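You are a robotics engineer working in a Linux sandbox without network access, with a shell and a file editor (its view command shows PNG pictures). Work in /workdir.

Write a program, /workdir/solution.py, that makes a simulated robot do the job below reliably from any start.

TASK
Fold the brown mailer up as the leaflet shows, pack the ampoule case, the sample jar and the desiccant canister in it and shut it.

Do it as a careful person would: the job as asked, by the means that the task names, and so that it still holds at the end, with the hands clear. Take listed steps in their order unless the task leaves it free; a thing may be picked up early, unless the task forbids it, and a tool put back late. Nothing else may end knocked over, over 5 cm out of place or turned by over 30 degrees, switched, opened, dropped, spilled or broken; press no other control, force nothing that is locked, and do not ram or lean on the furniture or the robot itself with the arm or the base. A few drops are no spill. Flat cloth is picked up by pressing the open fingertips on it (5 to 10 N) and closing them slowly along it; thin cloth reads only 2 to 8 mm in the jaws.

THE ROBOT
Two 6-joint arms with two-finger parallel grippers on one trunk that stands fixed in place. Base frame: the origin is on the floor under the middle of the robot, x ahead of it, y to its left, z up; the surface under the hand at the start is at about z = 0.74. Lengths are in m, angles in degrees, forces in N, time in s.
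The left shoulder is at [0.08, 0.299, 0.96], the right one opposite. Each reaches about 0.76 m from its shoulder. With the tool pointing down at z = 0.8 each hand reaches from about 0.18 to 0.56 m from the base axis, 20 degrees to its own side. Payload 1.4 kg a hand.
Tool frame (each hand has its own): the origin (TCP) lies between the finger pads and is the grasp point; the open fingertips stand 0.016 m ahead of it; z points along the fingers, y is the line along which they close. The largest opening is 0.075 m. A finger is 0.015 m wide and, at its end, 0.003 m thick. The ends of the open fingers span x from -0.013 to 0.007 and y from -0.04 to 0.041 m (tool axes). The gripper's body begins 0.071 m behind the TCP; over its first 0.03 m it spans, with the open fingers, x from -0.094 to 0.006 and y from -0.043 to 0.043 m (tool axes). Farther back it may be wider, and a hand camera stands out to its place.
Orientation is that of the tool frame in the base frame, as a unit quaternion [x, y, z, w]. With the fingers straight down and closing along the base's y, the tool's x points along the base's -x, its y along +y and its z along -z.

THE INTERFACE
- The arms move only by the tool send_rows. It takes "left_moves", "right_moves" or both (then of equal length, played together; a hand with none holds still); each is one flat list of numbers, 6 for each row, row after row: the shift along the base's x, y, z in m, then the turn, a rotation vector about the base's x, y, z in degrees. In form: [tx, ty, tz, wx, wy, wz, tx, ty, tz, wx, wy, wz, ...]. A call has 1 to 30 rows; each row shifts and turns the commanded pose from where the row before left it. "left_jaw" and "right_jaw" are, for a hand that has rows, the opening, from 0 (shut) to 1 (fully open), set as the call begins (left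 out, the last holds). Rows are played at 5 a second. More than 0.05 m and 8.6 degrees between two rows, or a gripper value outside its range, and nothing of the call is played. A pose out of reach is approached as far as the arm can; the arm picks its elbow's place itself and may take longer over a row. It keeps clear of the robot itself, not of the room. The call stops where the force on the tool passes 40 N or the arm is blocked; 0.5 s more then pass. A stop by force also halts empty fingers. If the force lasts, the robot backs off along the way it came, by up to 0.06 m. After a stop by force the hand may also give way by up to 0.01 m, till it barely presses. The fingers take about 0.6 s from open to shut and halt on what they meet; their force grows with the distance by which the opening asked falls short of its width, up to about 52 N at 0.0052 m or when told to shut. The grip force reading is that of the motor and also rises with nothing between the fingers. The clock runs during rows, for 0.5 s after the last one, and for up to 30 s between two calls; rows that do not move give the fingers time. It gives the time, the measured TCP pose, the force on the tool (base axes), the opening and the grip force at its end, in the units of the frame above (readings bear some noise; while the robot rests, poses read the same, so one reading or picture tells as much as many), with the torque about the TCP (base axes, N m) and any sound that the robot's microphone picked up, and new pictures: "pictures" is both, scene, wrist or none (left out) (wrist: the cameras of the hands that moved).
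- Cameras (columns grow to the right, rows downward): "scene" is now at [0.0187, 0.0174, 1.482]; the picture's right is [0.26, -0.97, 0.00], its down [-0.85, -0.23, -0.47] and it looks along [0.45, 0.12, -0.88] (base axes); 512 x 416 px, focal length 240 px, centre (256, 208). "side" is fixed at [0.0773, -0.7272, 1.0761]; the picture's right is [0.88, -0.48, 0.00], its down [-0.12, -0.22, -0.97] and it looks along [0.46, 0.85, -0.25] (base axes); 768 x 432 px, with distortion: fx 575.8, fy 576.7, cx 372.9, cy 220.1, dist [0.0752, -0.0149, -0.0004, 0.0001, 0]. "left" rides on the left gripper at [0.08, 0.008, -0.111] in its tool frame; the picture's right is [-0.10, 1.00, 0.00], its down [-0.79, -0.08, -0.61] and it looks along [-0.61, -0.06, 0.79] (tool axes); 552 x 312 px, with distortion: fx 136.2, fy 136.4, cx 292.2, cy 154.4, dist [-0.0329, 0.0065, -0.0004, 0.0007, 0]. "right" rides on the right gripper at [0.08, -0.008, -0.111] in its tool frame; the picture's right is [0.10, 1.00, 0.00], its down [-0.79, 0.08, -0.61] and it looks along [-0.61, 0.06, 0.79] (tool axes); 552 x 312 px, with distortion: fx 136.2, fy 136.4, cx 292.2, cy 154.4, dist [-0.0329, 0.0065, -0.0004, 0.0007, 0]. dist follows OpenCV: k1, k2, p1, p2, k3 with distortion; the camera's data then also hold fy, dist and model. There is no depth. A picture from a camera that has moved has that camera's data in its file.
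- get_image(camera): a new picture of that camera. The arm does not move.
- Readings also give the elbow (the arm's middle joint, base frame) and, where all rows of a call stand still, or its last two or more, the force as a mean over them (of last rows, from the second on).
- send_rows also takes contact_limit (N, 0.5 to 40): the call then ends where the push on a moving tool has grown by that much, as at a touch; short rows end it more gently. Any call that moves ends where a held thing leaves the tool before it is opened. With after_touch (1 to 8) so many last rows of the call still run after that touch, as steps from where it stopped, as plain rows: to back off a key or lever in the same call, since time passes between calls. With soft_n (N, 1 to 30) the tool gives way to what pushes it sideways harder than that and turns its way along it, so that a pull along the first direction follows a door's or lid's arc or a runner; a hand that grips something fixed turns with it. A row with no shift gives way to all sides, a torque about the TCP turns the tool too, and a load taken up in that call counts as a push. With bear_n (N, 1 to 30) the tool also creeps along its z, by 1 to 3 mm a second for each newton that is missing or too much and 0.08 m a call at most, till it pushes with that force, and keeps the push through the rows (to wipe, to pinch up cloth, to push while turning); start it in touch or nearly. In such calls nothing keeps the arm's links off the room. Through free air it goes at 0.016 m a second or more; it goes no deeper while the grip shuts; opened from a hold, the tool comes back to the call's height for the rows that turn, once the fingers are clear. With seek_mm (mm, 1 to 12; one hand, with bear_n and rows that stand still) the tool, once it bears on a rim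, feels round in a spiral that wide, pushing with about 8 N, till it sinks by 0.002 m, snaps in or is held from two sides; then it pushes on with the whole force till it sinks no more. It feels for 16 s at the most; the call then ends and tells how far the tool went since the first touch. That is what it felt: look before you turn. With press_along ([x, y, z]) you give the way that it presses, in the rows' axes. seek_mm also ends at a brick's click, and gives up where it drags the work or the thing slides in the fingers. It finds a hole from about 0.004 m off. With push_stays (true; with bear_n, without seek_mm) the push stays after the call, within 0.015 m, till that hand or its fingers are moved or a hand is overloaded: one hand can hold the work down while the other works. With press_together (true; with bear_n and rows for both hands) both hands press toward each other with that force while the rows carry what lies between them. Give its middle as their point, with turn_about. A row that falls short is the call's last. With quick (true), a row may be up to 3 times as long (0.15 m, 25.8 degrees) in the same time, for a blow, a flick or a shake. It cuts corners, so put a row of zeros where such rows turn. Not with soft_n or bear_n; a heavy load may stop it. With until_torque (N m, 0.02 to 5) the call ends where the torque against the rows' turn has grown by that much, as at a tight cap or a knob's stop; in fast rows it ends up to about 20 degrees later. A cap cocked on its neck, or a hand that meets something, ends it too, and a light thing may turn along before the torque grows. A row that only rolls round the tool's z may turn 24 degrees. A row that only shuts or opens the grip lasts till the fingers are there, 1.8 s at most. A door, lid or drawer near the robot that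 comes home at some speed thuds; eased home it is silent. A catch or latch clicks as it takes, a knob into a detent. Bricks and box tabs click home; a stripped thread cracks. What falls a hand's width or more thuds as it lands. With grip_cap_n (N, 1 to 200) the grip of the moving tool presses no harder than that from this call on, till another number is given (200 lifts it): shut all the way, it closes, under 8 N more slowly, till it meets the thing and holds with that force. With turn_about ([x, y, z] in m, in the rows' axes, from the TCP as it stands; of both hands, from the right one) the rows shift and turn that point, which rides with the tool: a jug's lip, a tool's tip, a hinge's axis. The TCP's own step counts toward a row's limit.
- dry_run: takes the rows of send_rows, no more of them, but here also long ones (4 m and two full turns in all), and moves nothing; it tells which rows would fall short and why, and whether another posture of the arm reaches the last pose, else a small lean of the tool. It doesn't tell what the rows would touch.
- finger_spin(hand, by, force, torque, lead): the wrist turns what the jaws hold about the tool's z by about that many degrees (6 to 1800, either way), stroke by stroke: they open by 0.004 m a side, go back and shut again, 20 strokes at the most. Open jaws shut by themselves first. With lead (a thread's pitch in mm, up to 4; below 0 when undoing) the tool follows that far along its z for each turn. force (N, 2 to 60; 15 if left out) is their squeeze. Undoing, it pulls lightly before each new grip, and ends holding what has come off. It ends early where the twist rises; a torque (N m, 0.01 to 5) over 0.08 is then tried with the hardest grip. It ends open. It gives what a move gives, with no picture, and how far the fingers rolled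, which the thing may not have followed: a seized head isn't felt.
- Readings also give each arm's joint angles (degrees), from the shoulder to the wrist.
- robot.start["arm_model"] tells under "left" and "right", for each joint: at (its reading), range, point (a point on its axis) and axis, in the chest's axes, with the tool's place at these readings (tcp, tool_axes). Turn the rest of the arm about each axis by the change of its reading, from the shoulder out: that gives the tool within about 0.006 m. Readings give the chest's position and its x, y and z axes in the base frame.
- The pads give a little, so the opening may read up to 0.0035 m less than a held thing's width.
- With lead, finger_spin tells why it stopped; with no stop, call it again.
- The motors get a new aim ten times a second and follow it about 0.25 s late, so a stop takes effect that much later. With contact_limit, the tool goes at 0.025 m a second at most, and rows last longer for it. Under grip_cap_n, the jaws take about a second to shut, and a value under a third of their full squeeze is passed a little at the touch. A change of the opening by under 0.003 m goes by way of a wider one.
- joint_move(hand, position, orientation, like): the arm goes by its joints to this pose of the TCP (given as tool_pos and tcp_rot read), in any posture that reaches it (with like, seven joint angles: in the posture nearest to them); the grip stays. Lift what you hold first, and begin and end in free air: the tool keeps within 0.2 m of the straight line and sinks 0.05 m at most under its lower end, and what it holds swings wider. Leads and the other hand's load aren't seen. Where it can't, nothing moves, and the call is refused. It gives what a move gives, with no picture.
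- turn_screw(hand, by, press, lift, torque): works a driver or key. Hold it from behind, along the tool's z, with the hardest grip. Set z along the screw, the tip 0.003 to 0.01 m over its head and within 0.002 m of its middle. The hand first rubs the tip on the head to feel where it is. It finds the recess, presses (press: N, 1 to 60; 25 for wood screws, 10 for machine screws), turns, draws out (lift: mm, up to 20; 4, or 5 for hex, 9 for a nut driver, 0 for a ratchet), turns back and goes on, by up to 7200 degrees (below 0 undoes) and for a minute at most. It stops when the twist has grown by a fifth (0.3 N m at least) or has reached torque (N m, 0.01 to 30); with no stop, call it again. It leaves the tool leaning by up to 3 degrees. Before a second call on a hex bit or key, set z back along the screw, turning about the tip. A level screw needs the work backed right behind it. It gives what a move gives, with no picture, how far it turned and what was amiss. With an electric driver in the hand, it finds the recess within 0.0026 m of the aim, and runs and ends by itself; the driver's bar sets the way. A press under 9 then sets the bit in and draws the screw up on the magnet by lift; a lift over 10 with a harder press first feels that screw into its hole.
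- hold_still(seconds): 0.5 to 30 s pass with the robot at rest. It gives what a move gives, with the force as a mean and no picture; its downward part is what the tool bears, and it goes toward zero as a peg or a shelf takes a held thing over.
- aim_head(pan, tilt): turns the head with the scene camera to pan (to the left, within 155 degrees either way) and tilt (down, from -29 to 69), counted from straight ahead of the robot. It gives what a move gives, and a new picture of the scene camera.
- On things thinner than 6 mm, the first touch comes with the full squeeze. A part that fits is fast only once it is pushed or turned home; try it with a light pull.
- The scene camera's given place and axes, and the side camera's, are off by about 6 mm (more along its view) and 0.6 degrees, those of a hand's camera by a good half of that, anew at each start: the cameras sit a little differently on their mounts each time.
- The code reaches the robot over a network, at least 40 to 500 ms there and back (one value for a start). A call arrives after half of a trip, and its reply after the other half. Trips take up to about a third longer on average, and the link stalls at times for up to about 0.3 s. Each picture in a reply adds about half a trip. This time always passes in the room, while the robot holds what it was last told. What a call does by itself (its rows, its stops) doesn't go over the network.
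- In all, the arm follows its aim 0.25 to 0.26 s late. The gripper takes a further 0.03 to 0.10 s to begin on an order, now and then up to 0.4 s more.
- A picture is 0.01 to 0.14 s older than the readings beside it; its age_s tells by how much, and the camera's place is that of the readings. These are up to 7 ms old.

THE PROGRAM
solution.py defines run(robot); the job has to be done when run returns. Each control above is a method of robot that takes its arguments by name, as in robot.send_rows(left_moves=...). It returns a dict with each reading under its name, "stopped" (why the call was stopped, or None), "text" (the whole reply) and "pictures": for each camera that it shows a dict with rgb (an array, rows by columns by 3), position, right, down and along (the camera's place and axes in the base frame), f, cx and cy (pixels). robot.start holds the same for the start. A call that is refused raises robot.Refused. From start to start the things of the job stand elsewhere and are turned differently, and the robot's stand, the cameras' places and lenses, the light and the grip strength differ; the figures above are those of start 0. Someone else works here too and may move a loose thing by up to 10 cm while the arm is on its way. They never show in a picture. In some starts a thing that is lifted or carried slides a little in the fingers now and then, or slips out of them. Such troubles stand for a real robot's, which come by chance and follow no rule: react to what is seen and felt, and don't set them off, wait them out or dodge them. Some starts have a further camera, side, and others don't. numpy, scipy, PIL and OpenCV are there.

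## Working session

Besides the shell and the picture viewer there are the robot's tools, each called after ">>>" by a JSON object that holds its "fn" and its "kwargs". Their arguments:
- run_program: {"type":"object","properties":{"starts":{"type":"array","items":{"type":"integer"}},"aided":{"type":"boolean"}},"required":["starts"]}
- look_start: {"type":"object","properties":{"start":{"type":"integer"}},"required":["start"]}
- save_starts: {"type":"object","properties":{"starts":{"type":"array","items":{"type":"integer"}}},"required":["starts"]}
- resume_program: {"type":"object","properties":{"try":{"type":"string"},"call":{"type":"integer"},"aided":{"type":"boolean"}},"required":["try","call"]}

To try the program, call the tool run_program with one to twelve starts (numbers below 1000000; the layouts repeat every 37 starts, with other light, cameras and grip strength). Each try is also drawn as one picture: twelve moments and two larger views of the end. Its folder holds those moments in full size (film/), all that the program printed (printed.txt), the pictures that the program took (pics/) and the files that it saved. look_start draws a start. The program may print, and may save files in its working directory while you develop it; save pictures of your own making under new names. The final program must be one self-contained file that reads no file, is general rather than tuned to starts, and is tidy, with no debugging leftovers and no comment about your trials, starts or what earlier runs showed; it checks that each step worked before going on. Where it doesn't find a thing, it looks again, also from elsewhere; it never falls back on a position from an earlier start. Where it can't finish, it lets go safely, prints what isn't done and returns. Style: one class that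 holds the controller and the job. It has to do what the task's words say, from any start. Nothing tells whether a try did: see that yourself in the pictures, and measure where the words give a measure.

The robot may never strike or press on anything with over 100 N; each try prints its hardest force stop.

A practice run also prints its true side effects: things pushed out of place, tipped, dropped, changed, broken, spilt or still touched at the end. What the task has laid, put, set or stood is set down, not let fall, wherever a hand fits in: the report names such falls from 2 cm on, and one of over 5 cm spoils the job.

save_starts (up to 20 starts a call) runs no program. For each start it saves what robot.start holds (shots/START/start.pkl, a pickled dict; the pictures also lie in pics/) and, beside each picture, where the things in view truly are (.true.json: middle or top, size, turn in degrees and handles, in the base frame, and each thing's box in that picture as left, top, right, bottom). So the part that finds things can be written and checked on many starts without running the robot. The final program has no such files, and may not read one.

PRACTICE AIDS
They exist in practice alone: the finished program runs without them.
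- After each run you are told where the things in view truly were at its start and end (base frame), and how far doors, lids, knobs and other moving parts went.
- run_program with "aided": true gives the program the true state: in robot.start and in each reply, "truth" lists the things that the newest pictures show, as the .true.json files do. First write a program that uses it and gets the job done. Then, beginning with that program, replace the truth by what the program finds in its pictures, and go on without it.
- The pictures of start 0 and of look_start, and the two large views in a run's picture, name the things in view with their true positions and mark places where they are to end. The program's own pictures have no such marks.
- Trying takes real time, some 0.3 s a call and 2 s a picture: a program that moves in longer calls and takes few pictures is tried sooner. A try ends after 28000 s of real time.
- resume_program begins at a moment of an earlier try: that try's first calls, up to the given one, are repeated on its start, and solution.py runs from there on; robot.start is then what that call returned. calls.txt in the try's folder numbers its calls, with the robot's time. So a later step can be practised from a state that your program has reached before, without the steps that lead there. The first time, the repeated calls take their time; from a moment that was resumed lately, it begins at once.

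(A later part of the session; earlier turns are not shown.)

>>> {"fn": "run_program", "kwargs": {"starts": [160,162,157,153,171,180,177,148,149,154,159,164], "aided": true}}

```text
start 160: the program ran to its end; ended at 890 s after 386 calls; force stops 0; side effects: none; picture: runs/087_start160/film.png
truly, at the start (base frame, m): brown mailer middle [0.525, -0.029, 0.741], turned 143.0 degrees; ampoule case middle [0.301, -0.314, 0.749], turned 127.0 degrees; brown mailer inside top [0.522, -0.032, 0.743], turned 143.0 degrees; sample jar middle [0.588, 0.229, 0.752], turned -6.0 degrees; desiccant canister middle [0.645, 0.071, 0.748], turned 145.0 degrees; brown mailer right inner wall middle [0.376, 0.084, 0.741], turned to -0.0 degrees (shut 90.0, open 0.0); brown mailer right wall top middle [0.402, 0.065, 0.741], turned to -0.0 degrees (shut 90.0, open 0.0); brown mailer right outer wall middle [0.427, 0.045, 0.741], turned to -0.0 degrees (shut 90.0, open 0.0); brown mailer right back ear middle [0.385, -0.025, 0.741], turned to 0.0 degrees (shut 90.0, open 0.0); brown mailer right front ear middle [0.484, 0.105, 0.741], turned to -0.0 degrees (shut 90.0, open 0.0); brown mailer right lid wing middle [0.343, -0.098, 0.741], turned to 0.0 degrees (shut 90.0, open 0.0); brown mailer tuck flap middle [0.378, -0.222, 0.741], turned to -0.0 degrees (shut 90.0, open 0.0); brown mailer lid middle [0.425, -0.16, 0.741], turned to -0.0 degrees (shut 90.0, open 0.0); brown mailer back wall middle [0.474, -0.095, 0.741], turned to -0.0 degrees (shut 90.0, open 0.0); brown mailer front wall middle [0.575, 0.037, 0.741], turned to 0.0 degrees (shut 90.0, open 0.0); brown mailer left lid wing middle [0.507, -0.223, 0.741], turned to 0.0 degrees (shut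 90.0, open 0.0)
truly, at the end (base frame, m): brown mailer middle [0.47, -0.045, 0.741], turned -90.0 degrees; ampoule case middle [0.472, -0.082, 0.752], turned -180.0 degrees; brown mailer inside top [0.474, -0.045, 0.743], turned -90.0 degrees; sample jar middle [0.483, -0.008, 0.755], turned -28.0 degrees; desiccant canister middle [0.446, -0.036, 0.751], turned 169.0 degrees; brown mailer right wall top middle [0.471, -0.135, 0.8], turned to 80.8 degrees (shut 90.0, open 0.0); brown mailer right front ear middle [0.441, -0.135, 0.769], turned to 89.5 degrees (shut 90.0, open 0.0); brown mailer right outer wall middle [0.471, -0.138, 0.771], turned to 89.6 degrees (shut 90.0, open 0.0); brown mailer right lid wing middle [0.568, -0.147, 0.832], turned to 0.1 degrees (shut 90.0, open 0.0); brown mailer right inner wall middle [0.471, -0.131, 0.772], turned to 98.4 degrees (shut 90.0, open 0.0); brown mailer right back ear middle [0.502, -0.135, 0.77], turned to 89.5 degrees (shut 90.0, open 0.0); brown mailer left wall top middle [0.469, 0.045, 0.8], turned to 82.9 degrees (shut 90.0, open 0.0); brown mailer left front ear middle [0.439, 0.045, 0.769], turned to 89.6 degrees (shut 90.0, open 0.0); brown mailer front wall middle [0.416, -0.045, 0.77], turned to 90.4 degrees (shut 90.0, open 0.0); brown mailer left lid wing middle [0.567, 0.059, 0.832], turned to 0.1 degrees (shut 90.0, open 0.0); brown mailer left outer wall middle [0.469, 0.049, 0.771], turned to 89.6 degrees (shut 90.0, open 0.0)
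truly, parts that move: brown mailer right inner wall turns from 90 (shut) to 0 (open) degrees: -0 at the start, -0 to 111.3 on the way, 98.4 at the end; brown mailer right wall top turns from 90 (shut) to 0 (open) degrees: -0 at the start, -0 to 99.2 on the way, 80.8 at the end; brown mailer right outer wall turns from 90 (shut) to 0 (open) degrees: -0 at the start, -0 to 90.4 on the way, 89.6 at the end; brown mailer right back ear turns from 90 (shut) to 0 (open) degrees: 0 at the start, -68.4 to 172 on the way, 89.5 at the end; brown mailer right front ear turns from 90 (shut) to 0 (open) degrees: -0 at the start, -76 to 151.4 on the way, 89.5 at the end; brown mailer right lid wing turns from 90 (shut) to 0 (open) degrees: 0 at the start, 0 to 0.2 on the way, 0.1 at the end; brown mailer tuck flap turns from 90 (shut) to 0 (open) degrees: -0 at the start, -2.7 to 6.3 on the way, -0.8 at the end; brown mailer lid turns from 90 (shut) to 0 (open) degrees: -0 at the start, -91 to 85.6 on the way, -51 at the end
Setback with setting the ampoule case aside: the ampoule case is not in the fingers
Setback with locking the left side: stopped in row 2 (left hand): the held thing left the tool; the commanded pose is now the measured one
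Setback with creasing the wings: stopped in row 13 (left hand): the arm was blocked; the commanded pose is now the measured one
Setback with creasing the wings: stopped in row 15 (left hand): the arm was blocked; the commanded pose is now the measured one
Setback with creasing the wings: stopped in row 15 (left hand): the arm was blocked; the commanded pose is now the measured one
Gave up: could not manage creasing the wings. Not done: folding the wings, shutting the lid.

start 162: the program ran to its end; ended at 849 s after 382 calls; force stops 0; side effects: none; picture: runs/087_start162/film.png
truly, at the start (base frame, m): brown mailer middle [0.461, 0.093, 0.741], turned 12.0 degrees; ampoule case middle [0.46, -0.209, 0.749], turned -70.0 degrees; brown mailer inside top [0.46, 0.097, 0.743], turned 12.0 degrees; sample jar middle [0.555, 0.406, 0.752], turned -67.0 degrees; desiccant canister middle [0.283, 0.317, 0.748], turned 1.0 degrees; brown mailer left lid wing middle [0.326, 0.233, 0.741], turned to 0.0 degrees (shut 90.0, open 0.0); brown mailer tuck flap middle [0.41, 0.33, 0.741], turned to -0.0 degrees (shut 90.0, open 0.0); brown mailer lid middle [0.427, 0.254, 0.741], turned to -0.0 degrees (shut 90.0, open 0.0); brown mailer left inner wall middle [0.279, 0.054, 0.741], turned to 0.0 degrees (shut 90.0, open 0.0); brown mailer left back ear middle [0.333, 0.149, 0.741], turned to 0.0 degrees (shut 90.0, open 0.0); brown mailer left front ear middle [0.367, -0.01, 0.741], turned to -0.0 degrees (shut 90.0, open 0.0); brown mailer left wall top middle [0.31, 0.061, 0.741], turned to 0.0 degrees (shut 90.0, open 0.0); brown mailer left outer wall middle [0.341, 0.068, 0.741], turned to -0.0 degrees (shut 90.0, open 0.0); brown mailer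 back wall middle [0.444, 0.175, 0.741], turned to -0.0 degrees (shut 90.0, open 0.0); brown mailer right lid wing middle [0.527, 0.276, 0.741], turned to 0.0 degrees (shut 90.0, open 0.0); brown mailer front wall middle [0.479, 0.013, 0.741], turned to 0.0 degrees (shut 90.0, open 0.0)
truly, at the end (base frame, m): brown mailer middle [0.452, 0.062, 0.741], turned -89.0 degrees; ampoule case middle [0.455, 0.023, 0.752], turned 2.0 degrees; brown mailer inside top [0.456, 0.062, 0.743], turned -89.0 degrees; sample jar middle [0.473, 0.099, 0.755], turned -47.0 degrees; desiccant canister middle [0.43, 0.071, 0.751], turned 59.0 degrees; brown mailer left wall top middle [0.45, 0.152, 0.799], turned to 93.0 degrees (shut 90.0, open 0.0); brown mailer left front ear middle [0.42, 0.152, 0.769], turned to 89.5 degrees (shut 90.0, open 0.0); brown mailer left outer wall middle [0.45, 0.156, 0.771], turned to 89.5 degrees (shut 90.0, open 0.0); brown mailer left inner wall middle [0.45, 0.149, 0.771], turned to 86.3 degrees (shut 90.0, open 0.0); brown mailer left lid wing middle [0.457, 0.141, 0.776], turned to 97.8 degrees (shut 90.0, open 0.0); brown mailer left back ear middle [0.483, 0.153, 0.771], turned to 89.7 degrees (shut 90.0, open 0.0); hose plug middle [0.44, -0.455, 0.747], turned -180.0 degrees; brown mailer lid middle [0.459, 0.062, 0.797], turned to 97.3 degrees (shut 90.0, open 0.0); brown mailer front wall middle [0.398, 0.061, 0.77], turned to 90.0 degrees (shut 90.0, open 0.0); brown mailer tuck flap middle [0.404, 0.061, 0.769], turned to 81.6 degrees (shut 90.0, open 0.0); hose plug middle [0.395, -0.495, 0.747], turned -180.0 degrees
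truly, parts that move: brown mailer left lid wing turns from 90 (shut) to 0 (open) degrees: 0 at the start, 0 to 172 on the way, 97.8 at the end; brown mailer tuck flap turns from 90 (shut) to 0 (open) degrees: -0 at the start, -1.9 to 116.5 on the way, 81.6 at the end; brown mailer lid turns from 90 (shut) to 0 (open) degrees: -0 at the start, -83.7 to 97.4 on the way, 97.3 at the end; brown mailer left inner wall turns from 90 (shut) to 0 (open) degrees: 0 at the start, -0.1 to 111 on the way, 86.3 at the end; brown mailer left back ear turns from 90 (shut) to 0 (open) degrees: 0 at the start, -77 to 164.4 on the way, 89.7 at the end; brown mailer left front ear turns from 90 (shut) to 0 (open) degrees: -0 at the start, -75.4 to 161.9 on the way, 89.5 at the end; brown mailer left wall top turns from 90 (shut) to 0 (open) degrees: 0 at the start, 0 to 99.2 on the way, 93 at the end; brown mailer left outer wall turns from 90 (shut) to 0 (open) degrees: -0 at the start, -0 to 90.5 on the way, 89.5 at the end
Setback with shutting the lid: the mailer is not seen as expected
The mailer is folded, packed and shut.

start 157: the program ran to its end; ended at 974 s after 406 calls; force stops 0; side effects: none; picture: runs/087_start157/film.png
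truly, at the start (base frame, m): brown mailer middle [0.425, 0.14, 0.741], turned -135.0 degrees; ampoule case middle [0.341, -0.119, 0.749], turned 178.0 degrees; brown mailer inside top [0.428, 0.137, 0.743], turned -135.0 degrees; sample jar middle [0.393, 0.336, 0.752], turned 172.0 degrees; desiccant canister middle [0.577, 0.363, 0.748], turned 31.0 degrees; brown mailer right inner wall middle [0.293, 0.008, 0.741], turned to 0.0 degrees (shut 90.0, open 0.0); brown mailer right wall top middle [0.316, 0.03, 0.741], turned to 0.0 degrees (shut 90.0, open 0.0); brown mailer right outer wall middle [0.338, 0.053, 0.741], turned to -0.0 degrees (shut 90.0, open 0.0); brown mailer right back ear middle [0.402, 0.002, 0.741], turned to 0.0 degrees (shut 90.0, open 0.0); brown mailer left front ear middle [0.448, 0.278, 0.741], turned to -0.0 degrees (shut 90.0, open 0.0); brown mailer front wall middle [0.367, 0.198, 0.741], turned to 0.0 degrees (shut 90.0, open 0.0); brown mailer right front ear middle [0.287, 0.117, 0.741], turned to -0.0 degrees (shut 90.0, open 0.0); brown mailer right lid wing middle [0.469, -0.05, 0.741], turned to 0.0 degrees (shut 90.0, open 0.0); brown mailer left outer wall middle [0.512, 0.226, 0.741], turned to -0.0 degrees (shut 90.0, open 0.0); brown mailer left wall top middle [0.535, 0.249, 0.741], turned to 0.0 degrees (shut 90.0, open 0.0); brown mailer left inner wall middle [0.557, 0.272, 0.741], turned to 0.0 degrees (shut 90.0, open 0.0)
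truly, at the end (base frame, m): brown mailer middle [0.44, 0.048, 0.741], turned -91.0 degrees; ampoule case middle [0.441, 0.007, 0.752], turned 180.0 degrees; brown mailer inside top [0.444, 0.048, 0.743], turned -91.0 degrees; sample jar middle [0.46, 0.086, 0.755], turned 166.0 degrees; desiccant canister middle [0.42, 0.057, 0.751], turned 24.0 degrees; brown mailer left wall top middle [0.441, 0.138, 0.799], turned to 93.1 degrees (shut 90.0, open 0.0); brown mailer left front ear middle [0.41, 0.138, 0.769], turned to 89.7 degrees (shut 90.0, open 0.0); brown mailer left outer wall middle [0.441, 0.141, 0.771], turned to 89.5 degrees (shut 90.0, open 0.0); brown mailer left inner wall middle [0.441, 0.134, 0.771], turned to 86.2 degrees (shut 90.0, open 0.0); brown mailer left lid wing middle [0.447, 0.126, 0.776], turned to 98.6 degrees (shut 90.0, open 0.0); hose plug middle [0.44, -0.405, 0.747], turned -180.0 degrees; hose plug middle [0.395, -0.445, 0.747], turned -180.0 degrees; brown mailer left back ear middle [0.473, 0.137, 0.771], turned to 89.7 degrees (shut 90.0, open 0.0); hose plug middle [0.35, -0.49, 0.747], turned -180.0 degrees; brown mailer lid middle [0.446, 0.048, 0.797], turned to 97.2 degrees (shut 90.0, open 0.0); brown mailer front wall middle [0.386, 0.048, 0.77], turned to 89.9 degrees (shut 90.0, open 0.0)
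truly, parts that move: brown mailer right inner wall turns from 90 (shut) to 0 (open) degrees: 0 at the start, -0.1 to 111.4 on the way, 86.5 at the end; brown mailer right wall top turns from 90 (shut) to 0 (open) degrees: 0 at the start, -0.1 to 99.1 on the way, 92.8 at the end; brown mailer right outer wall turns from 90 (shut) to 0 (open) degrees: -0 at the start, -0 to 90.5 on the way, 89.5 at the end; brown mailer right back ear turns from 90 (shut) to 0 (open) degrees: 0 at the start, -76.7 to 163.5 on the way, 89.5 at the end; brown mailer left front ear turns from 90 (shut) to 0 (open) degrees: -0 at the start, -76.5 to 165.2 on the way, 89.7 at the end; brown mailer front wall turns from 90 (shut) to 0 (open) degrees: 0 at the start, 0 to 160.4 on the way, 89.9 at the end; brown mailer right front ear turns from 90 (shut) to 0 (open) degrees: -0 at the start, -76.5 to 159.9 on the way, 89.5 at the end; brown mailer right lid wing turns from 90 (shut) to 0 (open) degrees: 0 at the start, 0 to 172 on the way, 98.7 at the end
Setback with the front wall: stopped in row 4 (right hand): the arm was blocked; the commanded pose is now the measured one
The mailer is folded, packed and shut.

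start 153: the program ran to its end; ended at 1050 s after 426 calls; force stops 0; side effects: sample box on the floor; picture: runs/087_start153/film.png
truly, at the start (base frame, m): brown mailer middle [0.474, 0.123, 0.741], turned -97.0 degrees; ampoule case middle [0.564, -0.133, 0.749], turned 84.0 degrees; brown mailer inside top [0.477, 0.123, 0.743], turned -97.0 degrees; sample jar middle [0.513, 0.412, 0.752], turned 25.0 degrees; desiccant canister middle [0.652, 0.406, 0.748], turned 19.0 degrees; brown mailer left front ear middle [0.407, 0.246, 0.741], turned to -0.0 degrees (shut 90.0, open 0.0); brown mailer right front ear middle [0.378, 0.021, 0.741], turned to -0.0 degrees (shut 90.0, open 0.0); brown mailer left inner wall middle [0.497, 0.308, 0.741], turned to 0.0 degrees (shut 90.0, open 0.0); brown mailer right inner wall middle [0.45, -0.062, 0.741], turned to 0.0 degrees (shut 90.0, open 0.0); brown mailer left wall top middle [0.493, 0.277, 0.741], turned to 0.0 degrees (shut 90.0, open 0.0); brown mailer right wall top middle [0.454, -0.03, 0.741], turned to 0.0 degrees (shut 90.0, open 0.0); brown mailer left outer wall middle [0.489, 0.245, 0.741], turned to -0.0 degrees (shut 90.0, open 0.0); brown mailer right outer wall middle [0.458, 0.002, 0.741], turned to -0.0 degrees (shut 90.0, open 0.0); brown mailer front wall middle [0.391, 0.134, 0.741], turned to 0.0 degrees (shut 90.0, open 0.0); brown mailer left back ear middle [0.569, 0.225, 0.741], turned to 0.0 degrees (shut 90.0, open 0.0); brown mailer right back ear middle [0.54, 0.0, 0.741], turned to 0.0 degrees (shut 90.0, open 0.0)
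truly, at the end (base frame, m): brown mailer middle [0.429, 0.093, 0.001], turned -147.0 degrees; ampoule case middle [0.404, 0.073, 0.012], turned -58.0 degrees; sample jar middle [0.498, 0.098, 0.021], turned 71.0 degrees; desiccant canister middle [0.479, 0.141, 0.018], turned -137.0 degrees; hose plug middle [0.495, -0.495, 0.747], turned -180.0 degrees; hose plug middle [0.54, -0.455, 0.747], turned -180.0 degrees; hose plug middle [0.45, -0.54, 0.747], turned -180.0 degrees; hose plug middle [0.405, -0.575, 0.747], turned -180.0 degrees
truly, parts that move: brown mailer left front ear turns from 90 (shut) to 0 (open) degrees: -0 at the start, -76.6 to 160.2 on the way, 89.8 at the end; brown mailer right front ear turns from 90 (shut) to 0 (open) degrees: -0 at the start, -76.6 to 150.7 on the way, 89.5 at the end; brown mailer left inner wall turns from 90 (shut) to 0 (open) degrees: 0 at the start, 0 to 110.9 on the way, 85.7 at the end; brown mailer right inner wall turns from 90 (shut) to 0 (open) degrees: 0 at the start, 0 to 110.6 on the way, 98.3 at the end; brown mailer left wall top turns from 90 (shut) to 0 (open) degrees: 0 at the start, -0.1 to 99.3 on the way, 93.5 at the end; brown mailer right wall top turns from 90 (shut) to 0 (open) degrees: 0 at the start, 0 to 99.3 on the way, 81 at the end; brown mailer left outer wall turns from 90 (shut) to 0 (open) degrees: -0 at the start, -0.1 to 90.5 on the way, 89.6 at the end; brown mailer right outer wall turns from 90 (shut) to 0 (open) degrees: -0 at the start, -0.4 to 90.5 on the way, 89.6 at the end
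Setback with the right wing: the left hand slipped off what it should press
Setback with shutting the lid: the fingers did not meet the card
Setback with shutting the lid: row 2 is out of reach
Setback with shutting the lid: the mailer is not seen as expected
Setback with shutting the lid: the mailer is not seen as expected
Setback with shutting the lid: the mailer is not seen as expected
Gave up: lost track of shutting the lid. Not done: shutting the lid.

start 171: the program ran to its end; ended at 1082 s after 410 calls; force stops 1, the hardest at 40 N; side effects: none; picture: runs/087_start171/film.png
truly, at the start (base frame, m): brown mailer middle [0.423, 0.011, 0.741], turned -143.0 degrees; ampoule case middle [0.402, -0.285, 0.749], turned 38.0 degrees; brown mailer inside top [0.425, 0.008, 0.743], turned -143.0 degrees; sample jar middle [0.676, 0.238, 0.752], turned 163.0 degrees; desiccant canister middle [0.708, 0.101, 0.748], turned -58.0 degrees; brown mailer right wall top middle [0.298, -0.081, 0.741], turned to 0.0 degrees (shut 90.0, open 0.0); brown mailer right inner wall middle [0.273, -0.1, 0.741], turned to 0.0 degrees (shut 90.0, open 0.0); brown mailer right outer wall middle [0.324, -0.062, 0.741], turned to -0.0 degrees (shut 90.0, open 0.0); brown mailer right back ear middle [0.38, -0.122, 0.741], turned to 0.0 degrees (shut 90.0, open 0.0); brown mailer right front ear middle [0.283, 0.009, 0.741], turned to -0.0 degrees (shut 90.0, open 0.0); brown mailer right lid wing middle [0.438, -0.183, 0.741], turned to 0.0 degrees (shut 90.0, open 0.0); brown mailer front wall middle [0.373, 0.078, 0.741], turned to -0.0 degrees (shut 90.0, open 0.0); brown mailer back wall middle [0.472, -0.056, 0.741], turned to -0.0 degrees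 (shut 90.0, open 0.0); brown mailer left front ear middle [0.465, 0.144, 0.741], turned to -0.0 degrees (shut 90.0, open 0.0); brown mailer lid middle [0.521, -0.121, 0.741], turned to -0.0 degrees (shut 90.0, open 0.0); brown mailer left outer wall middle [0.521, 0.084, 0.741], turned to -0.0 degrees (shut 90.0, open 0.0)
truly, at the end (base frame, m): brown mailer middle [0.48, -0.044, 0.741], turned -87.0 degrees; ampoule case middle [0.482, -0.083, 0.752], turned 3.0 degrees; brown mailer inside top [0.484, -0.044, 0.743], turned -87.0 degrees; sample jar middle [0.496, -0.009, 0.755], turned 172.0 degrees; desiccant canister middle [0.457, -0.036, 0.751], turned -36.0 degrees; brown mailer right wall top middle [0.484, -0.134, 0.799], turned to 92.7 degrees (shut 90.0, open 0.0); brown mailer right front ear middle [0.453, -0.135, 0.769], turned to 89.5 degrees (shut 90.0, open 0.0); brown mailer right outer wall middle [0.484, -0.137, 0.771], turned to 89.5 degrees (shut 90.0, open 0.0); brown mailer right inner wall middle [0.484, -0.13, 0.771], turned to 86.6 degrees (shut 90.0, open 0.0); brown mailer right lid wing middle [0.49, -0.122, 0.776], turned to 98.8 degrees (shut 90.0, open 0.0); brown mailer right back ear middle [0.517, -0.132, 0.771], turned to 89.5 degrees (shut 90.0, open 0.0); brown mailer left wall top middle [0.476, 0.046, 0.799], turned to 92.8 degrees (shut 90.0, open 0.0); hose plug middle [0.131, -0.421, 0.747], turned 135.0 degrees; brown mailer front wall middle [0.426, -0.046, 0.77], turned to 89.2 degrees (shut 90.0, open 0.0); brown mailer left front ear middle [0.445, 0.045, 0.769], turned to 89.6 degrees (shut 90.0, open 0.0); brown mailer lid middle [0.486, -0.044, 0.797], turned to 97.3 degrees (shut 90.0, open 0.0)
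truly, parts that move: brown mailer right wall top turns from 90 (shut) to 0 (open) degrees: 0 at the start, 0 to 99.4 on the way, 92.7 at the end; brown mailer right inner wall turns from 90 (shut) to 0 (open) degrees: 0 at the start, 0 to 110.1 on the way, 86.6 at the end; brown mailer right outer wall turns from 90 (shut) to 0 (open) degrees: -0 at the start, -0.3 to 90.5 on the way, 89.5 at the end; brown mailer right back ear turns from 90 (shut) to 0 (open) degrees: 0 at the start, -73 to 171 on the way, 89.5 at the end; brown mailer right front ear turns from 90 (shut) to 0 (open) degrees: -0 at the start, -77.2 to 146.1 on the way, 89.5 at the end; brown mailer right lid wing turns from 90 (shut) to 0 (open) degrees: 0 at the start, 0 to 172 on the way, 98.8 at the end; brown mailer front wall turns from 90 (shut) to 0 (open) degrees: -0 at the start, -0 to 160.6 on the way, 89.2 at the end; brown mailer back wall turns from 90 (shut) to 0 (open) degrees: -0 at the start, -1.4 to 159.3 on the way, 85.2 at the end
The mailer is folded, packed and shut.

start 180: the program ran to its end; ended at 1018 s after 406 calls; force stops 0; side effects: none; picture: runs/087_start180/film.png
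truly, at the start (base frame, m): brown mailer middle [0.421, 0.021, 0.741], turned -73.0 degrees; ampoule case middle [0.439, -0.334, 0.749], turned 146.0 degrees; brown mailer inside top [0.425, 0.022, 0.743], turned -73.0 degrees; sample jar middle [0.526, 0.402, 0.752], turned 171.0 degrees; desiccant canister middle [0.417, 0.345, 0.748], turned -171.0 degrees; brown mailer front wall middle [0.342, -0.004, 0.741], turned to 0.0 degrees (shut 90.0, open 0.0); brown mailer right front ear middle [0.377, -0.112, 0.741], turned to -0.0 degrees (shut 90.0, open 0.0); brown mailer left front ear middle [0.309, 0.105, 0.741], turned to -0.0 degrees (shut 90.0, open 0.0); brown mailer right outer wall middle [0.457, -0.096, 0.741], turned to -0.0 degrees (shut 90.0, open 0.0); brown mailer left inner wall middle [0.365, 0.199, 0.741], turned to 0.0 degrees (shut 90.0, open 0.0); brown mailer right wall top middle [0.467, -0.127, 0.741], turned to 0.0 degrees (shut 90.0, open 0.0); brown mailer left wall top middle [0.375, 0.168, 0.741], turned to 0.0 degrees (shut 90.0, open 0.0); brown mailer left outer wall middle [0.384, 0.138, 0.741], turned to -0.0 degrees (shut 90.0, open 0.0); brown mailer right inner wall middle [0.477, -0.158, 0.741], turned to 0.0 degrees (shut 90.0, open 0.0); brown mailer back wall middle [0.5, 0.045, 0.741], turned to -0.0 degrees (shut 90.0, open 0.0); brown mailer left back ear middle [0.465, 0.153, 0.741], turned to 0.0 degrees (shut 90.0, open 0.0)
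truly, at the end (base frame, m): brown mailer middle [0.453, 0.06, 0.741], turned -85.0 degrees; ampoule case middle [0.456, 0.02, 0.752], turned -175.0 degrees; brown mailer inside top [0.457, 0.06, 0.743], turned -85.0 degrees; sample jar middle [0.468, 0.098, 0.755], turned 135.0 degrees; desiccant canister middle [0.432, 0.067, 0.751], turned -172.0 degrees; brown mailer left wall top middle [0.445, 0.15, 0.799], turned to 93.0 degrees (shut 90.0, open 0.0); brown mailer left front ear middle [0.414, 0.147, 0.77], turned to 89.5 degrees (shut 90.0, open 0.0); brown mailer left outer wall middle [0.444, 0.153, 0.771], turned to 89.5 degrees (shut 90.0, open 0.0); brown mailer left inner wall middle [0.445, 0.146, 0.771], turned to 86.3 degrees (shut 90.0, open 0.0); brown mailer left lid wing middle [0.453, 0.139, 0.776], turned to 98.5 degrees (shut 90.0, open 0.0); brown mailer left back ear middle [0.477, 0.153, 0.771], turned to 89.5 degrees (shut 90.0, open 0.0); brown mailer lid middle [0.459, 0.06, 0.797], turned to 97.3 degrees (shut 90.0, open 0.0); brown mailer front wall middle [0.398, 0.055, 0.77], turned to 88.6 degrees (shut 90.0, open 0.0); brown mailer tuck flap middle [0.405, 0.056, 0.769], turned to 81.5 degrees (shut 90.0, open 0.0); brown mailer right wall top middle [0.46, -0.03, 0.8], turned to 81.5 degrees (shut 90.0, open 0.0); hose plug middle [0.49, -0.455, 0.747], turned -180.0 degrees
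truly, parts that move: brown mailer front wall turns from 90 (shut) to 0 (open) degrees: 0 at the start, 0 to 160 on the way, 88.6 at the end; brown mailer right front ear turns from 90 (shut) to 0 (open) degrees: -0 at the start, -75.3 to 151.8 on the way, 89.5 at the end; brown mailer left front ear turns from 90 (shut) to 0 (open) degrees: -0 at the start, -75.3 to 162.1 on the way, 89.5 at the end; brown mailer right outer wall turns from 90 (shut) to 0 (open) degrees: -0 at the start, -0.1 to 90.5 on the way, 89.5 at the end; brown mailer left inner wall turns from 90 (shut) to 0 (open) degrees: 0 at the start, 0 to 110.1 on the way, 86.3 at the end; brown mailer right wall top turns from 90 (shut) to 0 (open) degrees: 0 at the start, 0 to 99.4 on the way, 81.5 at the end; brown mailer left wall top turns from 90 (shut) to 0 (open) degrees: 0 at the start, 0 to 99.1 on the way, 93 at the end; brown mailer left outer wall turns from 90 (shut) to 0 (open) degrees: -0 at the start, -0 to 90.5 on the way, 89.5 at the end
Setback with packing the ampoule case: the ampoule case is not in the fingers
The mailer is folded, packed and shut.

start 177: the program ran to its end; ended at 983 s after 417 calls; force stops 0; side effects: none; picture: runs/087_start177/film.png
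truly, at the start (base frame, m): brown mailer middle [0.451, 0.133, 0.741], turned -36.0 degrees; ampoule case middle [0.339, -0.115, 0.749], turned 124.0 degrees; brown mailer inside top [0.454, 0.137, 0.743], turned -36.0 degrees; sample jar middle [0.391, 0.38, 0.752], turned -20.0 degrees; desiccant canister middle [0.633, 0.386, 0.748], turned -139.0 degrees; brown mailer left inner wall middle [0.3, 0.243, 0.741], turned to 0.0 degrees (shut 90.0, open 0.0); brown mailer left wall top middle [0.326, 0.224, 0.741], turned to 0.0 degrees (shut 90.0, open 0.0); brown mailer left outer wall middle [0.352, 0.205, 0.741], turned to -0.0 degrees (shut 90.0, open 0.0); brown mailer left back ear middle [0.407, 0.266, 0.741], turned to 0.0 degrees (shut 90.0, open 0.0); brown mailer left front ear middle [0.311, 0.134, 0.741], turned to -0.0 degrees (shut 90.0, open 0.0); brown mailer front wall middle [0.403, 0.066, 0.741], turned to 0.0 degrees (shut 90.0, open 0.0); brown mailer left lid wing middle [0.464, 0.328, 0.741], turned to 0.0 degrees (shut 90.0, open 0.0); brown mailer right front ear middle [0.496, 0.001, 0.741], turned to -0.0 degrees (shut 90.0, open 0.0); brown mailer back wall middle [0.5, 0.201, 0.741], turned to -0.0 degrees (shut 90.0, open 0.0); brown mailer lid middle [0.548, 0.267, 0.741], turned to -0.0 degrees (shut 90.0, open 0.0); brown mailer right outer wall middle [0.551, 0.062, 0.741], turned to -0.0 degrees (shut 90.0, open 0.0)
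truly, at the end (base frame, m): brown mailer middle [0.43, 0.054, 0.741], turned -90.0 degrees; ampoule case middle [0.432, 0.014, 0.752], turned -179.0 degrees; brown mailer inside top [0.434, 0.054, 0.743], turned -90.0 degrees; sample jar middle [0.44, 0.09, 0.755], turned -33.0 degrees; desiccant canister middle [0.405, 0.063, 0.751], turned -146.0 degrees; brown mailer left wall top middle [0.43, 0.144, 0.799], turned to 93.2 degrees (shut 90.0, open 0.0); brown mailer left front ear middle [0.399, 0.144, 0.769], turned to 89.5 degrees (shut 90.0, open 0.0); hose plug middle [0.395, -0.395, 0.747], turned -180.0 degrees; brown mailer left outer wall middle [0.43, 0.147, 0.771], turned to 89.5 degrees (shut 90.0, open 0.0); hose plug middle [0.44, -0.355, 0.747], turned -180.0 degrees; brown mailer left inner wall middle [0.43, 0.14, 0.771], turned to 86.0 degrees (shut 90.0, open 0.0); brown mailer left lid wing middle [0.437, 0.133, 0.776], turned to 98.6 degrees (shut 90.0, open 0.0); hose plug middle [0.35, -0.44, 0.747], turned -180.0 degrees; brown mailer left back ear middle [0.463, 0.144, 0.771], turned to 89.4 degrees (shut 90.0, open 0.0); hose plug middle [0.305, -0.475, 0.747], turned -180.0 degrees; brown mailer lid middle [0.437, 0.054, 0.797], turned to 97.4 degrees (shut 90.0, open 0.0)
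truly, parts that move: brown mailer left inner wall turns from 90 (shut) to 0 (open) degrees: 0 at the start, 0 to 111.4 on the way, 86 at the end; brown mailer left wall top turns from 90 (shut) to 0 (open) degrees: 0 at the start, -0.1 to 99.4 on the way, 93.2 at the end; brown mailer left outer wall turns from 90 (shut) to 0 (open) degrees: -0 at the start, -0.2 to 90.5 on the way, 89.5 at the end; brown mailer left back ear turns from 90 (shut) to 0 (open) degrees: 0 at the start, -73.4 to 155.6 on the way, 89.4 at the end; brown mailer left front ear turns from 90 (shut) to 0 (open) degrees: -0 at the start, -77.2 to 164.5 on the way, 89.5 at the end; brown mailer front wall turns from 90 (shut) to 0 (open) degrees: 0 at the start, -0.5 to 160.6 on the way, 89.4 at the end; brown mailer left lid wing turns from 90 (shut) to 0 (open) degrees: 0 at the start, 0 to 172 on the way, 98.6 at the end; brown mailer right front ear turns from 90 (shut) to 0 (open) degrees: -0 at the start, -77.2 to 150.3 on the way, 89.5 at the end
Setback with packing the ampoule case: the ampoule case has moved
The mailer is folded, packed and shut.

start 148: the program ran to its end; ended at 911 s after 392 calls; force stops 1, the hardest at 40 N; side effects: none; picture: runs/087_start148/film.png
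truly, at the start (base frame, m): brown mailer middle [0.449, 0.107, 0.742], turned -72.0 degrees; ampoule case middle [0.337, -0.204, 0.749], turned 98.0 degrees; brown mailer inside top [0.453, 0.109, 0.743], turned -72.0 degrees; sample jar middle [0.33, 0.353, 0.752], turned -32.0 degrees; desiccant canister middle [0.507, 0.336, 0.748], turned 89.0 degrees; brown mailer left inner wall middle [0.391, 0.285, 0.742], turned to 0.0 degrees (shut 90.0, open 0.0); brown mailer left wall top middle [0.401, 0.255, 0.742], turned to -0.0 degrees (shut 90.0, open 0.0); brown mailer left front ear middle [0.336, 0.19, 0.741], turned to -0.0 degrees (shut 90.0, open 0.0); brown mailer left outer wall middle [0.411, 0.224, 0.742], turned to -0.0 degrees (shut 90.0, open 0.0); brown mailer right front ear middle [0.407, -0.026, 0.741], turned to -0.0 degrees (shut 90.0, open 0.0); brown mailer front wall middle [0.371, 0.082, 0.741], turned to 0.0 degrees (shut 90.0, open 0.0); brown mailer left back ear middle [0.492, 0.241, 0.742], turned to 0.0 degrees (shut 90.0, open 0.0); brown mailer right outer wall middle [0.487, -0.009, 0.742], turned to 0.0 degrees (shut 90.0, open 0.0); brown mailer right wall top middle [0.498, -0.04, 0.742], turned to 0.0 degrees (shut 90.0, open 0.0); brown mailer right inner wall middle [0.507, -0.07, 0.742], turned to 0.0 degrees (shut 90.0, open 0.0); brown mailer left lid wing middle [0.574, 0.257, 0.742], turned to 0.0 degrees (shut 90.0, open 0.0)
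truly, at the end (base frame, m): brown mailer middle [0.435, 0.056, 0.741], turned -84.0 degrees; ampoule case middle [0.444, 0.017, 0.752], turned 6.0 degrees; brown mailer inside top [0.439, 0.057, 0.743], turned -84.0 degrees; sample jar middle [0.45, 0.098, 0.755], turned -37.0 degrees; desiccant canister middle [0.412, 0.064, 0.751], turned 90.0 degrees; brown mailer left wall top middle [0.426, 0.146, 0.799], turned to 93.0 degrees (shut 90.0, open 0.0); brown mailer left front ear middle [0.396, 0.143, 0.769], turned to 89.5 degrees (shut 90.0, open 0.0); brown mailer left outer wall middle [0.426, 0.149, 0.771], turned to 89.5 degrees (shut 90.0, open 0.0); brown mailer left inner wall middle [0.426, 0.142, 0.771], turned to 86.3 degrees (shut 90.0, open 0.0); brown mailer left lid wing middle [0.434, 0.136, 0.776], turned to 96.9 degrees (shut 90.0, open 0.0); brown mailer left back ear middle [0.458, 0.149, 0.771], turned to 89.6 degrees (shut 90.0, open 0.0); brown mailer lid middle [0.442, 0.057, 0.797], turned to 97.2 degrees (shut 90.0, open 0.0); hose plug middle [0.44, -0.455, 0.747], turned -180.0 degrees; hose plug middle [0.395, -0.495, 0.747], turned -180.0 degrees; brown mailer front wall middle [0.381, 0.051, 0.77], turned to 89.7 degrees (shut 90.0, open 0.0); brown mailer tuck flap middle [0.387, 0.051, 0.769], turned to 81.6 degrees (shut 90.0, open 0.0)
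truly, parts that move: brown mailer left inner wall turns from 90 (shut) to 0 (open) degrees: 0 at the start, 0 to 110.3 on the way, 86.3 at the end; brown mailer left wall top turns from 90 (shut) to 0 (open) degrees: -0 at the start, -0.1 to 99.5 on the way, 93 at the end; brown mailer left front ear turns from 90 (shut) to 0 (open) degrees: -0 at the start, -74.7 to 160.6 on the way, 89.5 at the end; brown mailer left outer wall turns from 90 (shut) to 0 (open) degrees: -0 at the start, -0 to 90.5 on the way, 89.5 at the end; brown mailer right front ear turns from 90 (shut) to 0 (open) degrees: -0 at the start, -74.7 to 153.3 on the way, 89.5 at the end; brown mailer front wall turns from 90 (shut) to 0 (open) degrees: 0 at the start, 0 to 159.9 on the way, 89.7 at the end; brown mailer left back ear turns from 90 (shut) to 0 (open) degrees: 0 at the start, -77.2 to 157.2 on the way, 89.6 at the end; brown mailer right outer wall turns from 90 (shut) to 0 (open) degrees: 0 at the start, 0 to 90.5 on the way, 89.5 at the end
The mailer is folded, packed and shut.

start 149: the program ran to its end; ended at 1065 s after 483 calls; force stops 1, the hardest at 40 N; side effects: none; picture: runs/087_start149/film.png
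truly, at the start (base frame, m): brown mailer middle [0.406, 0.099, 0.741], turned -155.0 degrees; ampoule case middle [0.383, -0.268, 0.749], turned -160.0 degrees; brown mailer inside top [0.408, 0.095, 0.743], turned -155.0 degrees; sample jar middle [0.364, 0.327, 0.752], turned -55.0 degrees; desiccant canister middle [0.453, 0.353, 0.748], turned 56.0 degrees; brown mailer right inner wall middle [0.237, 0.019, 0.741], turned to -0.0 degrees (shut 90.0, open 0.0); brown mailer right wall top middle [0.266, 0.033, 0.741], turned to -0.0 degrees (shut 90.0, open 0.0); brown mailer right back ear middle [0.338, -0.024, 0.741], turned to 0.0 degrees (shut 90.0, open 0.0); brown mailer right outer wall middle [0.295, 0.047, 0.741], turned to -0.0 degrees (shut 90.0, open 0.0); brown mailer front wall middle [0.371, 0.173, 0.741], turned to 0.0 degrees (shut 90.0, open 0.0); brown mailer right lid wing middle [0.383, -0.095, 0.741], turned to 0.0 degrees (shut 90.0, open 0.0); brown mailer right front ear middle [0.268, 0.124, 0.741], turned to -0.0 degrees (shut 90.0, open 0.0); brown mailer back wall middle [0.441, 0.023, 0.741], turned to -0.0 degrees (shut 90.0, open 0.0); brown mailer left front ear middle [0.474, 0.221, 0.741], turned to -0.0 degrees (shut 90.0, open 0.0); brown mailer lid middle [0.476, -0.05, 0.741], turned to -0.0 degrees (shut 90.0, open 0.0); brown mailer left outer wall middle [0.517, 0.151, 0.741], turned to -0.0 degrees (shut 90.0, open 0.0)
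truly, at the end (base frame, m): brown mailer middle [0.347, 0.073, 0.741], turned -143.0 degrees; ampoule case middle [0.317, 0.041, 0.752], turned 129.0 degrees; brown mailer inside top [0.349, 0.07, 0.743], turned -143.0 degrees; sample jar middle [0.396, 0.079, 0.755], turned -93.0 degrees; desiccant canister middle [0.337, 0.08, 0.751], turned 3.0 degrees; brown mailer tuck flap middle [0.319, 0.111, 0.883], turned to 1.0 degrees (shut 90.0, open 0.0); brown mailer left lid wing middle [0.412, 0.124, 0.818], turned to 89.7 degrees (shut 90.0, open 0.0); brown mailer left wall top middle [0.419, 0.127, 0.799], turned to 93.4 degrees (shut 90.0, open 0.0); brown mailer lid middle [0.355, 0.063, 0.833], turned to 48.4 degrees (shut 90.0, open 0.0); brown mailer left front ear middle [0.401, 0.152, 0.769], turned to 89.6 degrees (shut 90.0, open 0.0); brown mailer front wall middle [0.314, 0.116, 0.77], turned to 90.0 degrees (shut 90.0, open 0.0); brown mailer left outer wall middle [0.422, 0.129, 0.771], turned to 89.5 degrees (shut 90.0, open 0.0); brown mailer left inner wall middle [0.416, 0.125, 0.771], turned to 85.8 degrees (shut 90.0, open 0.0); brown mailer right lid wing middle [0.283, 0.027, 0.818], turned to 98.3 degrees (shut 90.0, open 0.0); brown mailer left back ear middle [0.437, 0.104, 0.769], turned to 89.6 degrees (shut 90.0, open 0.0); hose plug middle [0.44, -0.455, 0.747], turned -180.0 degrees
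truly, parts that move: brown mailer right inner wall turns from 90 (shut) to 0 (open) degrees: -0 at the start, -0 to 110.8 on the way, 86.6 at the end; brown mailer right wall top turns from 90 (shut) to 0 (open) degrees: -0 at the start, -0 to 99.3 on the way, 92.7 at the end; brown mailer right back ear turns from 90 (shut) to 0 (open) degrees: 0 at the start, -77 to 165.5 on the way, 89.5 at the end; brown mailer right outer wall turns from 90 (shut) to 0 (open) degrees: -0 at the start, -0 to 90.5 on the way, 89.5 at the end; brown mailer front wall turns from 90 (shut) to 0 (open) degrees: 0 at the start, 0 to 160.4 on the way, 90 at the end; brown mailer right lid wing turns from 90 (shut) to 0 (open) degrees: 0 at the start, 0 to 172 on the way, 98.3 at the end; brown mailer right front ear turns from 90 (shut) to 0 (open) degrees: -0 at the start, -76.6 to 150.7 on the way, 89.5 at the end; brown mailer back wall turns from 90 (shut) to 0 (open) degrees: -0 at the start, -0.3 to 160.6 on the way, 91.3 at the end
Setback with setting the sample jar aside: the sample jar is not in the fingers
Setback with the right wing: the left hand slipped off what it should press
Setback with shutting the lid: row 1 is out of reach
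Setback with shutting the lid: row 1 is out of reach
Setback with shutting the lid: row 1 is out of reach
Setback with shutting the lid: row 1 is out of reach
Setback with shutting the lid: row 1 is out of reach
Setback with shutting the lid: row 1 is out of reach
Gave up: could not manage shutting the lid. Not done: shutting the lid.

start 154: the program ran to its end; ended at 914 s after 388 calls; force stops 0; side effects: none; picture: runs/087_start154/film.png
truly, at the start (base frame, m): brown mailer middle [0.247, 0.033, 0.741], turned -111.0 degrees; ampoule case middle [0.232, -0.244, 0.749], turned -32.0 degrees; brown mailer inside top [0.251, 0.032, 0.743], turned -111.0 degrees; sample jar middle [0.187, 0.215, 0.752], turned 166.0 degrees; desiccant canister middle [0.316, 0.301, 0.748], turned 20.0 degrees; brown mailer back wall middle [0.325, 0.004, 0.741], turned to -0.0 degrees (shut 90.0, open 0.0); brown mailer left inner wall middle [0.314, 0.208, 0.741], turned to 0.0 degrees (shut 90.0, open 0.0); brown mailer right back ear middle [0.283, -0.102, 0.741], turned to 0.0 degrees (shut 90.0, open 0.0); brown mailer right outer wall middle [0.204, -0.081, 0.741], turned to -0.0 degrees (shut 90.0, open 0.0); brown mailer left wall top middle [0.302, 0.178, 0.741], turned to 0.0 degrees (shut 90.0, open 0.0); brown mailer right wall top middle [0.192, -0.111, 0.741], turned to 0.0 degrees (shut 90.0, open 0.0); brown mailer lid middle [0.401, -0.025, 0.741], turned to -0.0 degrees (shut 90.0, open 0.0); brown mailer left outer wall middle [0.291, 0.148, 0.741], turned to -0.0 degrees (shut 90.0, open 0.0); brown mailer right lid wing middle [0.365, -0.122, 0.741], turned to 0.0 degrees (shut 90.0, open 0.0); brown mailer left front ear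 middle [0.211, 0.168, 0.741], turned to -0.0 degrees (shut 90.0, open 0.0); brown mailer front wall middle [0.17, 0.063, 0.741], turned to -0.0 degrees (shut 90.0, open 0.0)
truly, at the end (base frame, m): brown mailer middle [0.426, 0.057, 0.741], turned -89.0 degrees; ampoule case middle [0.431, 0.015, 0.752], turned 1.0 degrees; brown mailer inside top [0.43, 0.057, 0.743], turned -89.0 degrees; sample jar middle [0.442, 0.092, 0.755], turned 172.0 degrees; desiccant canister middle [0.403, 0.064, 0.751], turned 17.0 degrees; brown mailer left wall top middle [0.424, 0.147, 0.799], turned to 92.9 degrees (shut 90.0, open 0.0); brown mailer left front ear middle [0.394, 0.146, 0.769], turned to 90.0 degrees (shut 90.0, open 0.0); brown mailer left outer wall middle [0.424, 0.15, 0.771], turned to 89.5 degrees (shut 90.0, open 0.0); brown mailer left inner wall middle [0.424, 0.143, 0.771], turned to 86.4 degrees (shut 90.0, open 0.0); brown mailer left lid wing middle [0.431, 0.136, 0.776], turned to 97.9 degrees (shut 90.0, open 0.0); brown mailer left back ear middle [0.457, 0.147, 0.771], turned to 89.8 degrees (shut 90.0, open 0.0); hose plug middle [0.34, -0.455, 0.747], turned -180.0 degrees; brown mailer lid middle [0.432, 0.057, 0.797], turned to 97.0 degrees (shut 90.0, open 0.0); hose plug middle [0.295, -0.495, 0.747], turned -180.0 degrees; brown mailer front wall middle [0.372, 0.056, 0.77], turned to 89.9 degrees (shut 90.0, open 0.0); brown mailer right wall top middle [0.428, -0.033, 0.8], turned to 80.9 degrees (shut 90.0, open 0.0)
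truly, parts that move: brown mailer back wall turns from 90 (shut) to 0 (open) degrees: -0 at the start, -1.4 to 160 on the way, 85.5 at the end; brown mailer left inner wall turns from 90 (shut) to 0 (open) degrees: 0 at the start, 0 to 110.5 on the way, 86.4 at the end; brown mailer right back ear turns from 90 (shut) to 0 (open) degrees: 0 at the start, -75 to 172 on the way, 89.5 at the end; brown mailer right outer wall turns from 90 (shut) to 0 (open) degrees: -0 at the start, -0 to 90.5 on the way, 89.6 at the end; brown mailer left wall top turns from 90 (shut) to 0 (open) degrees: 0 at the start, 0 to 99.1 on the way, 92.9 at the end; brown mailer right wall top turns from 90 (shut) to 0 (open) degrees: 0 at the start, 0 to 99.3 on the way, 80.9 at the end; brown mailer lid turns from 90 (shut) to 0 (open) degrees: -0 at the start, -84.3 to 97.1 on the way, 97 at the end; brown mailer left outer wall turns from 90 (shut) to 0 (open) degrees: -0 at the start, -0.1 to 90.5 on the way, 89.5 at the end
The mailer is folded, packed and shut.

start 159: the program ran to its end; ended at 883 s after 390 calls; force stops 0; side effects: none; picture: runs/087_start159/film.png
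truly, at the start (base frame, m): brown mailer middle [0.493, 0.22, 0.741], turned 87.0 degrees; ampoule case middle [0.337, -0.191, 0.749], turned -145.0 degrees; brown mailer inside top [0.489, 0.22, 0.743], turned 87.0 degrees; sample jar middle [0.397, 0.416, 0.752], turned -22.0 degrees; desiccant canister middle [0.269, 0.424, 0.748], turned 21.0 degrees; brown mailer tuck flap middle [0.251, 0.233, 0.741], turned to -0.0 degrees (shut 90.0, open 0.0); brown mailer left lid wing middle [0.322, 0.126, 0.741], turned to 0.0 degrees (shut 90.0, open 0.0); brown mailer right lid wing middle [0.334, 0.332, 0.741], turned to 0.0 degrees (shut 90.0, open 0.0); brown mailer lid middle [0.328, 0.229, 0.741], turned to -0.0 degrees (shut 90.0, open 0.0); brown mailer left back ear middle [0.405, 0.111, 0.741], turned to 0.0 degrees (shut 90.0, open 0.0); brown mailer right back ear middle [0.418, 0.338, 0.741], turned to 0.0 degrees (shut 90.0, open 0.0); brown mailer left inner wall middle [0.482, 0.033, 0.741], turned to 0.0 degrees (shut 90.0, open 0.0); brown mailer left wall top middle [0.484, 0.065, 0.741], turned to 0.0 degrees (shut 90.0, open 0.0); brown mailer back wall middle [0.41, 0.224, 0.741], turned to -0.0 degrees (shut 90.0, open 0.0); brown mailer left outer wall middle [0.486, 0.097, 0.741], turned to -0.0 degrees (shut 90.0, open 0.0); brown mailer right outer wall middle [0.5, 0.342, 0.741], turned to -0.0 degrees (shut 90.0, open 0.0)
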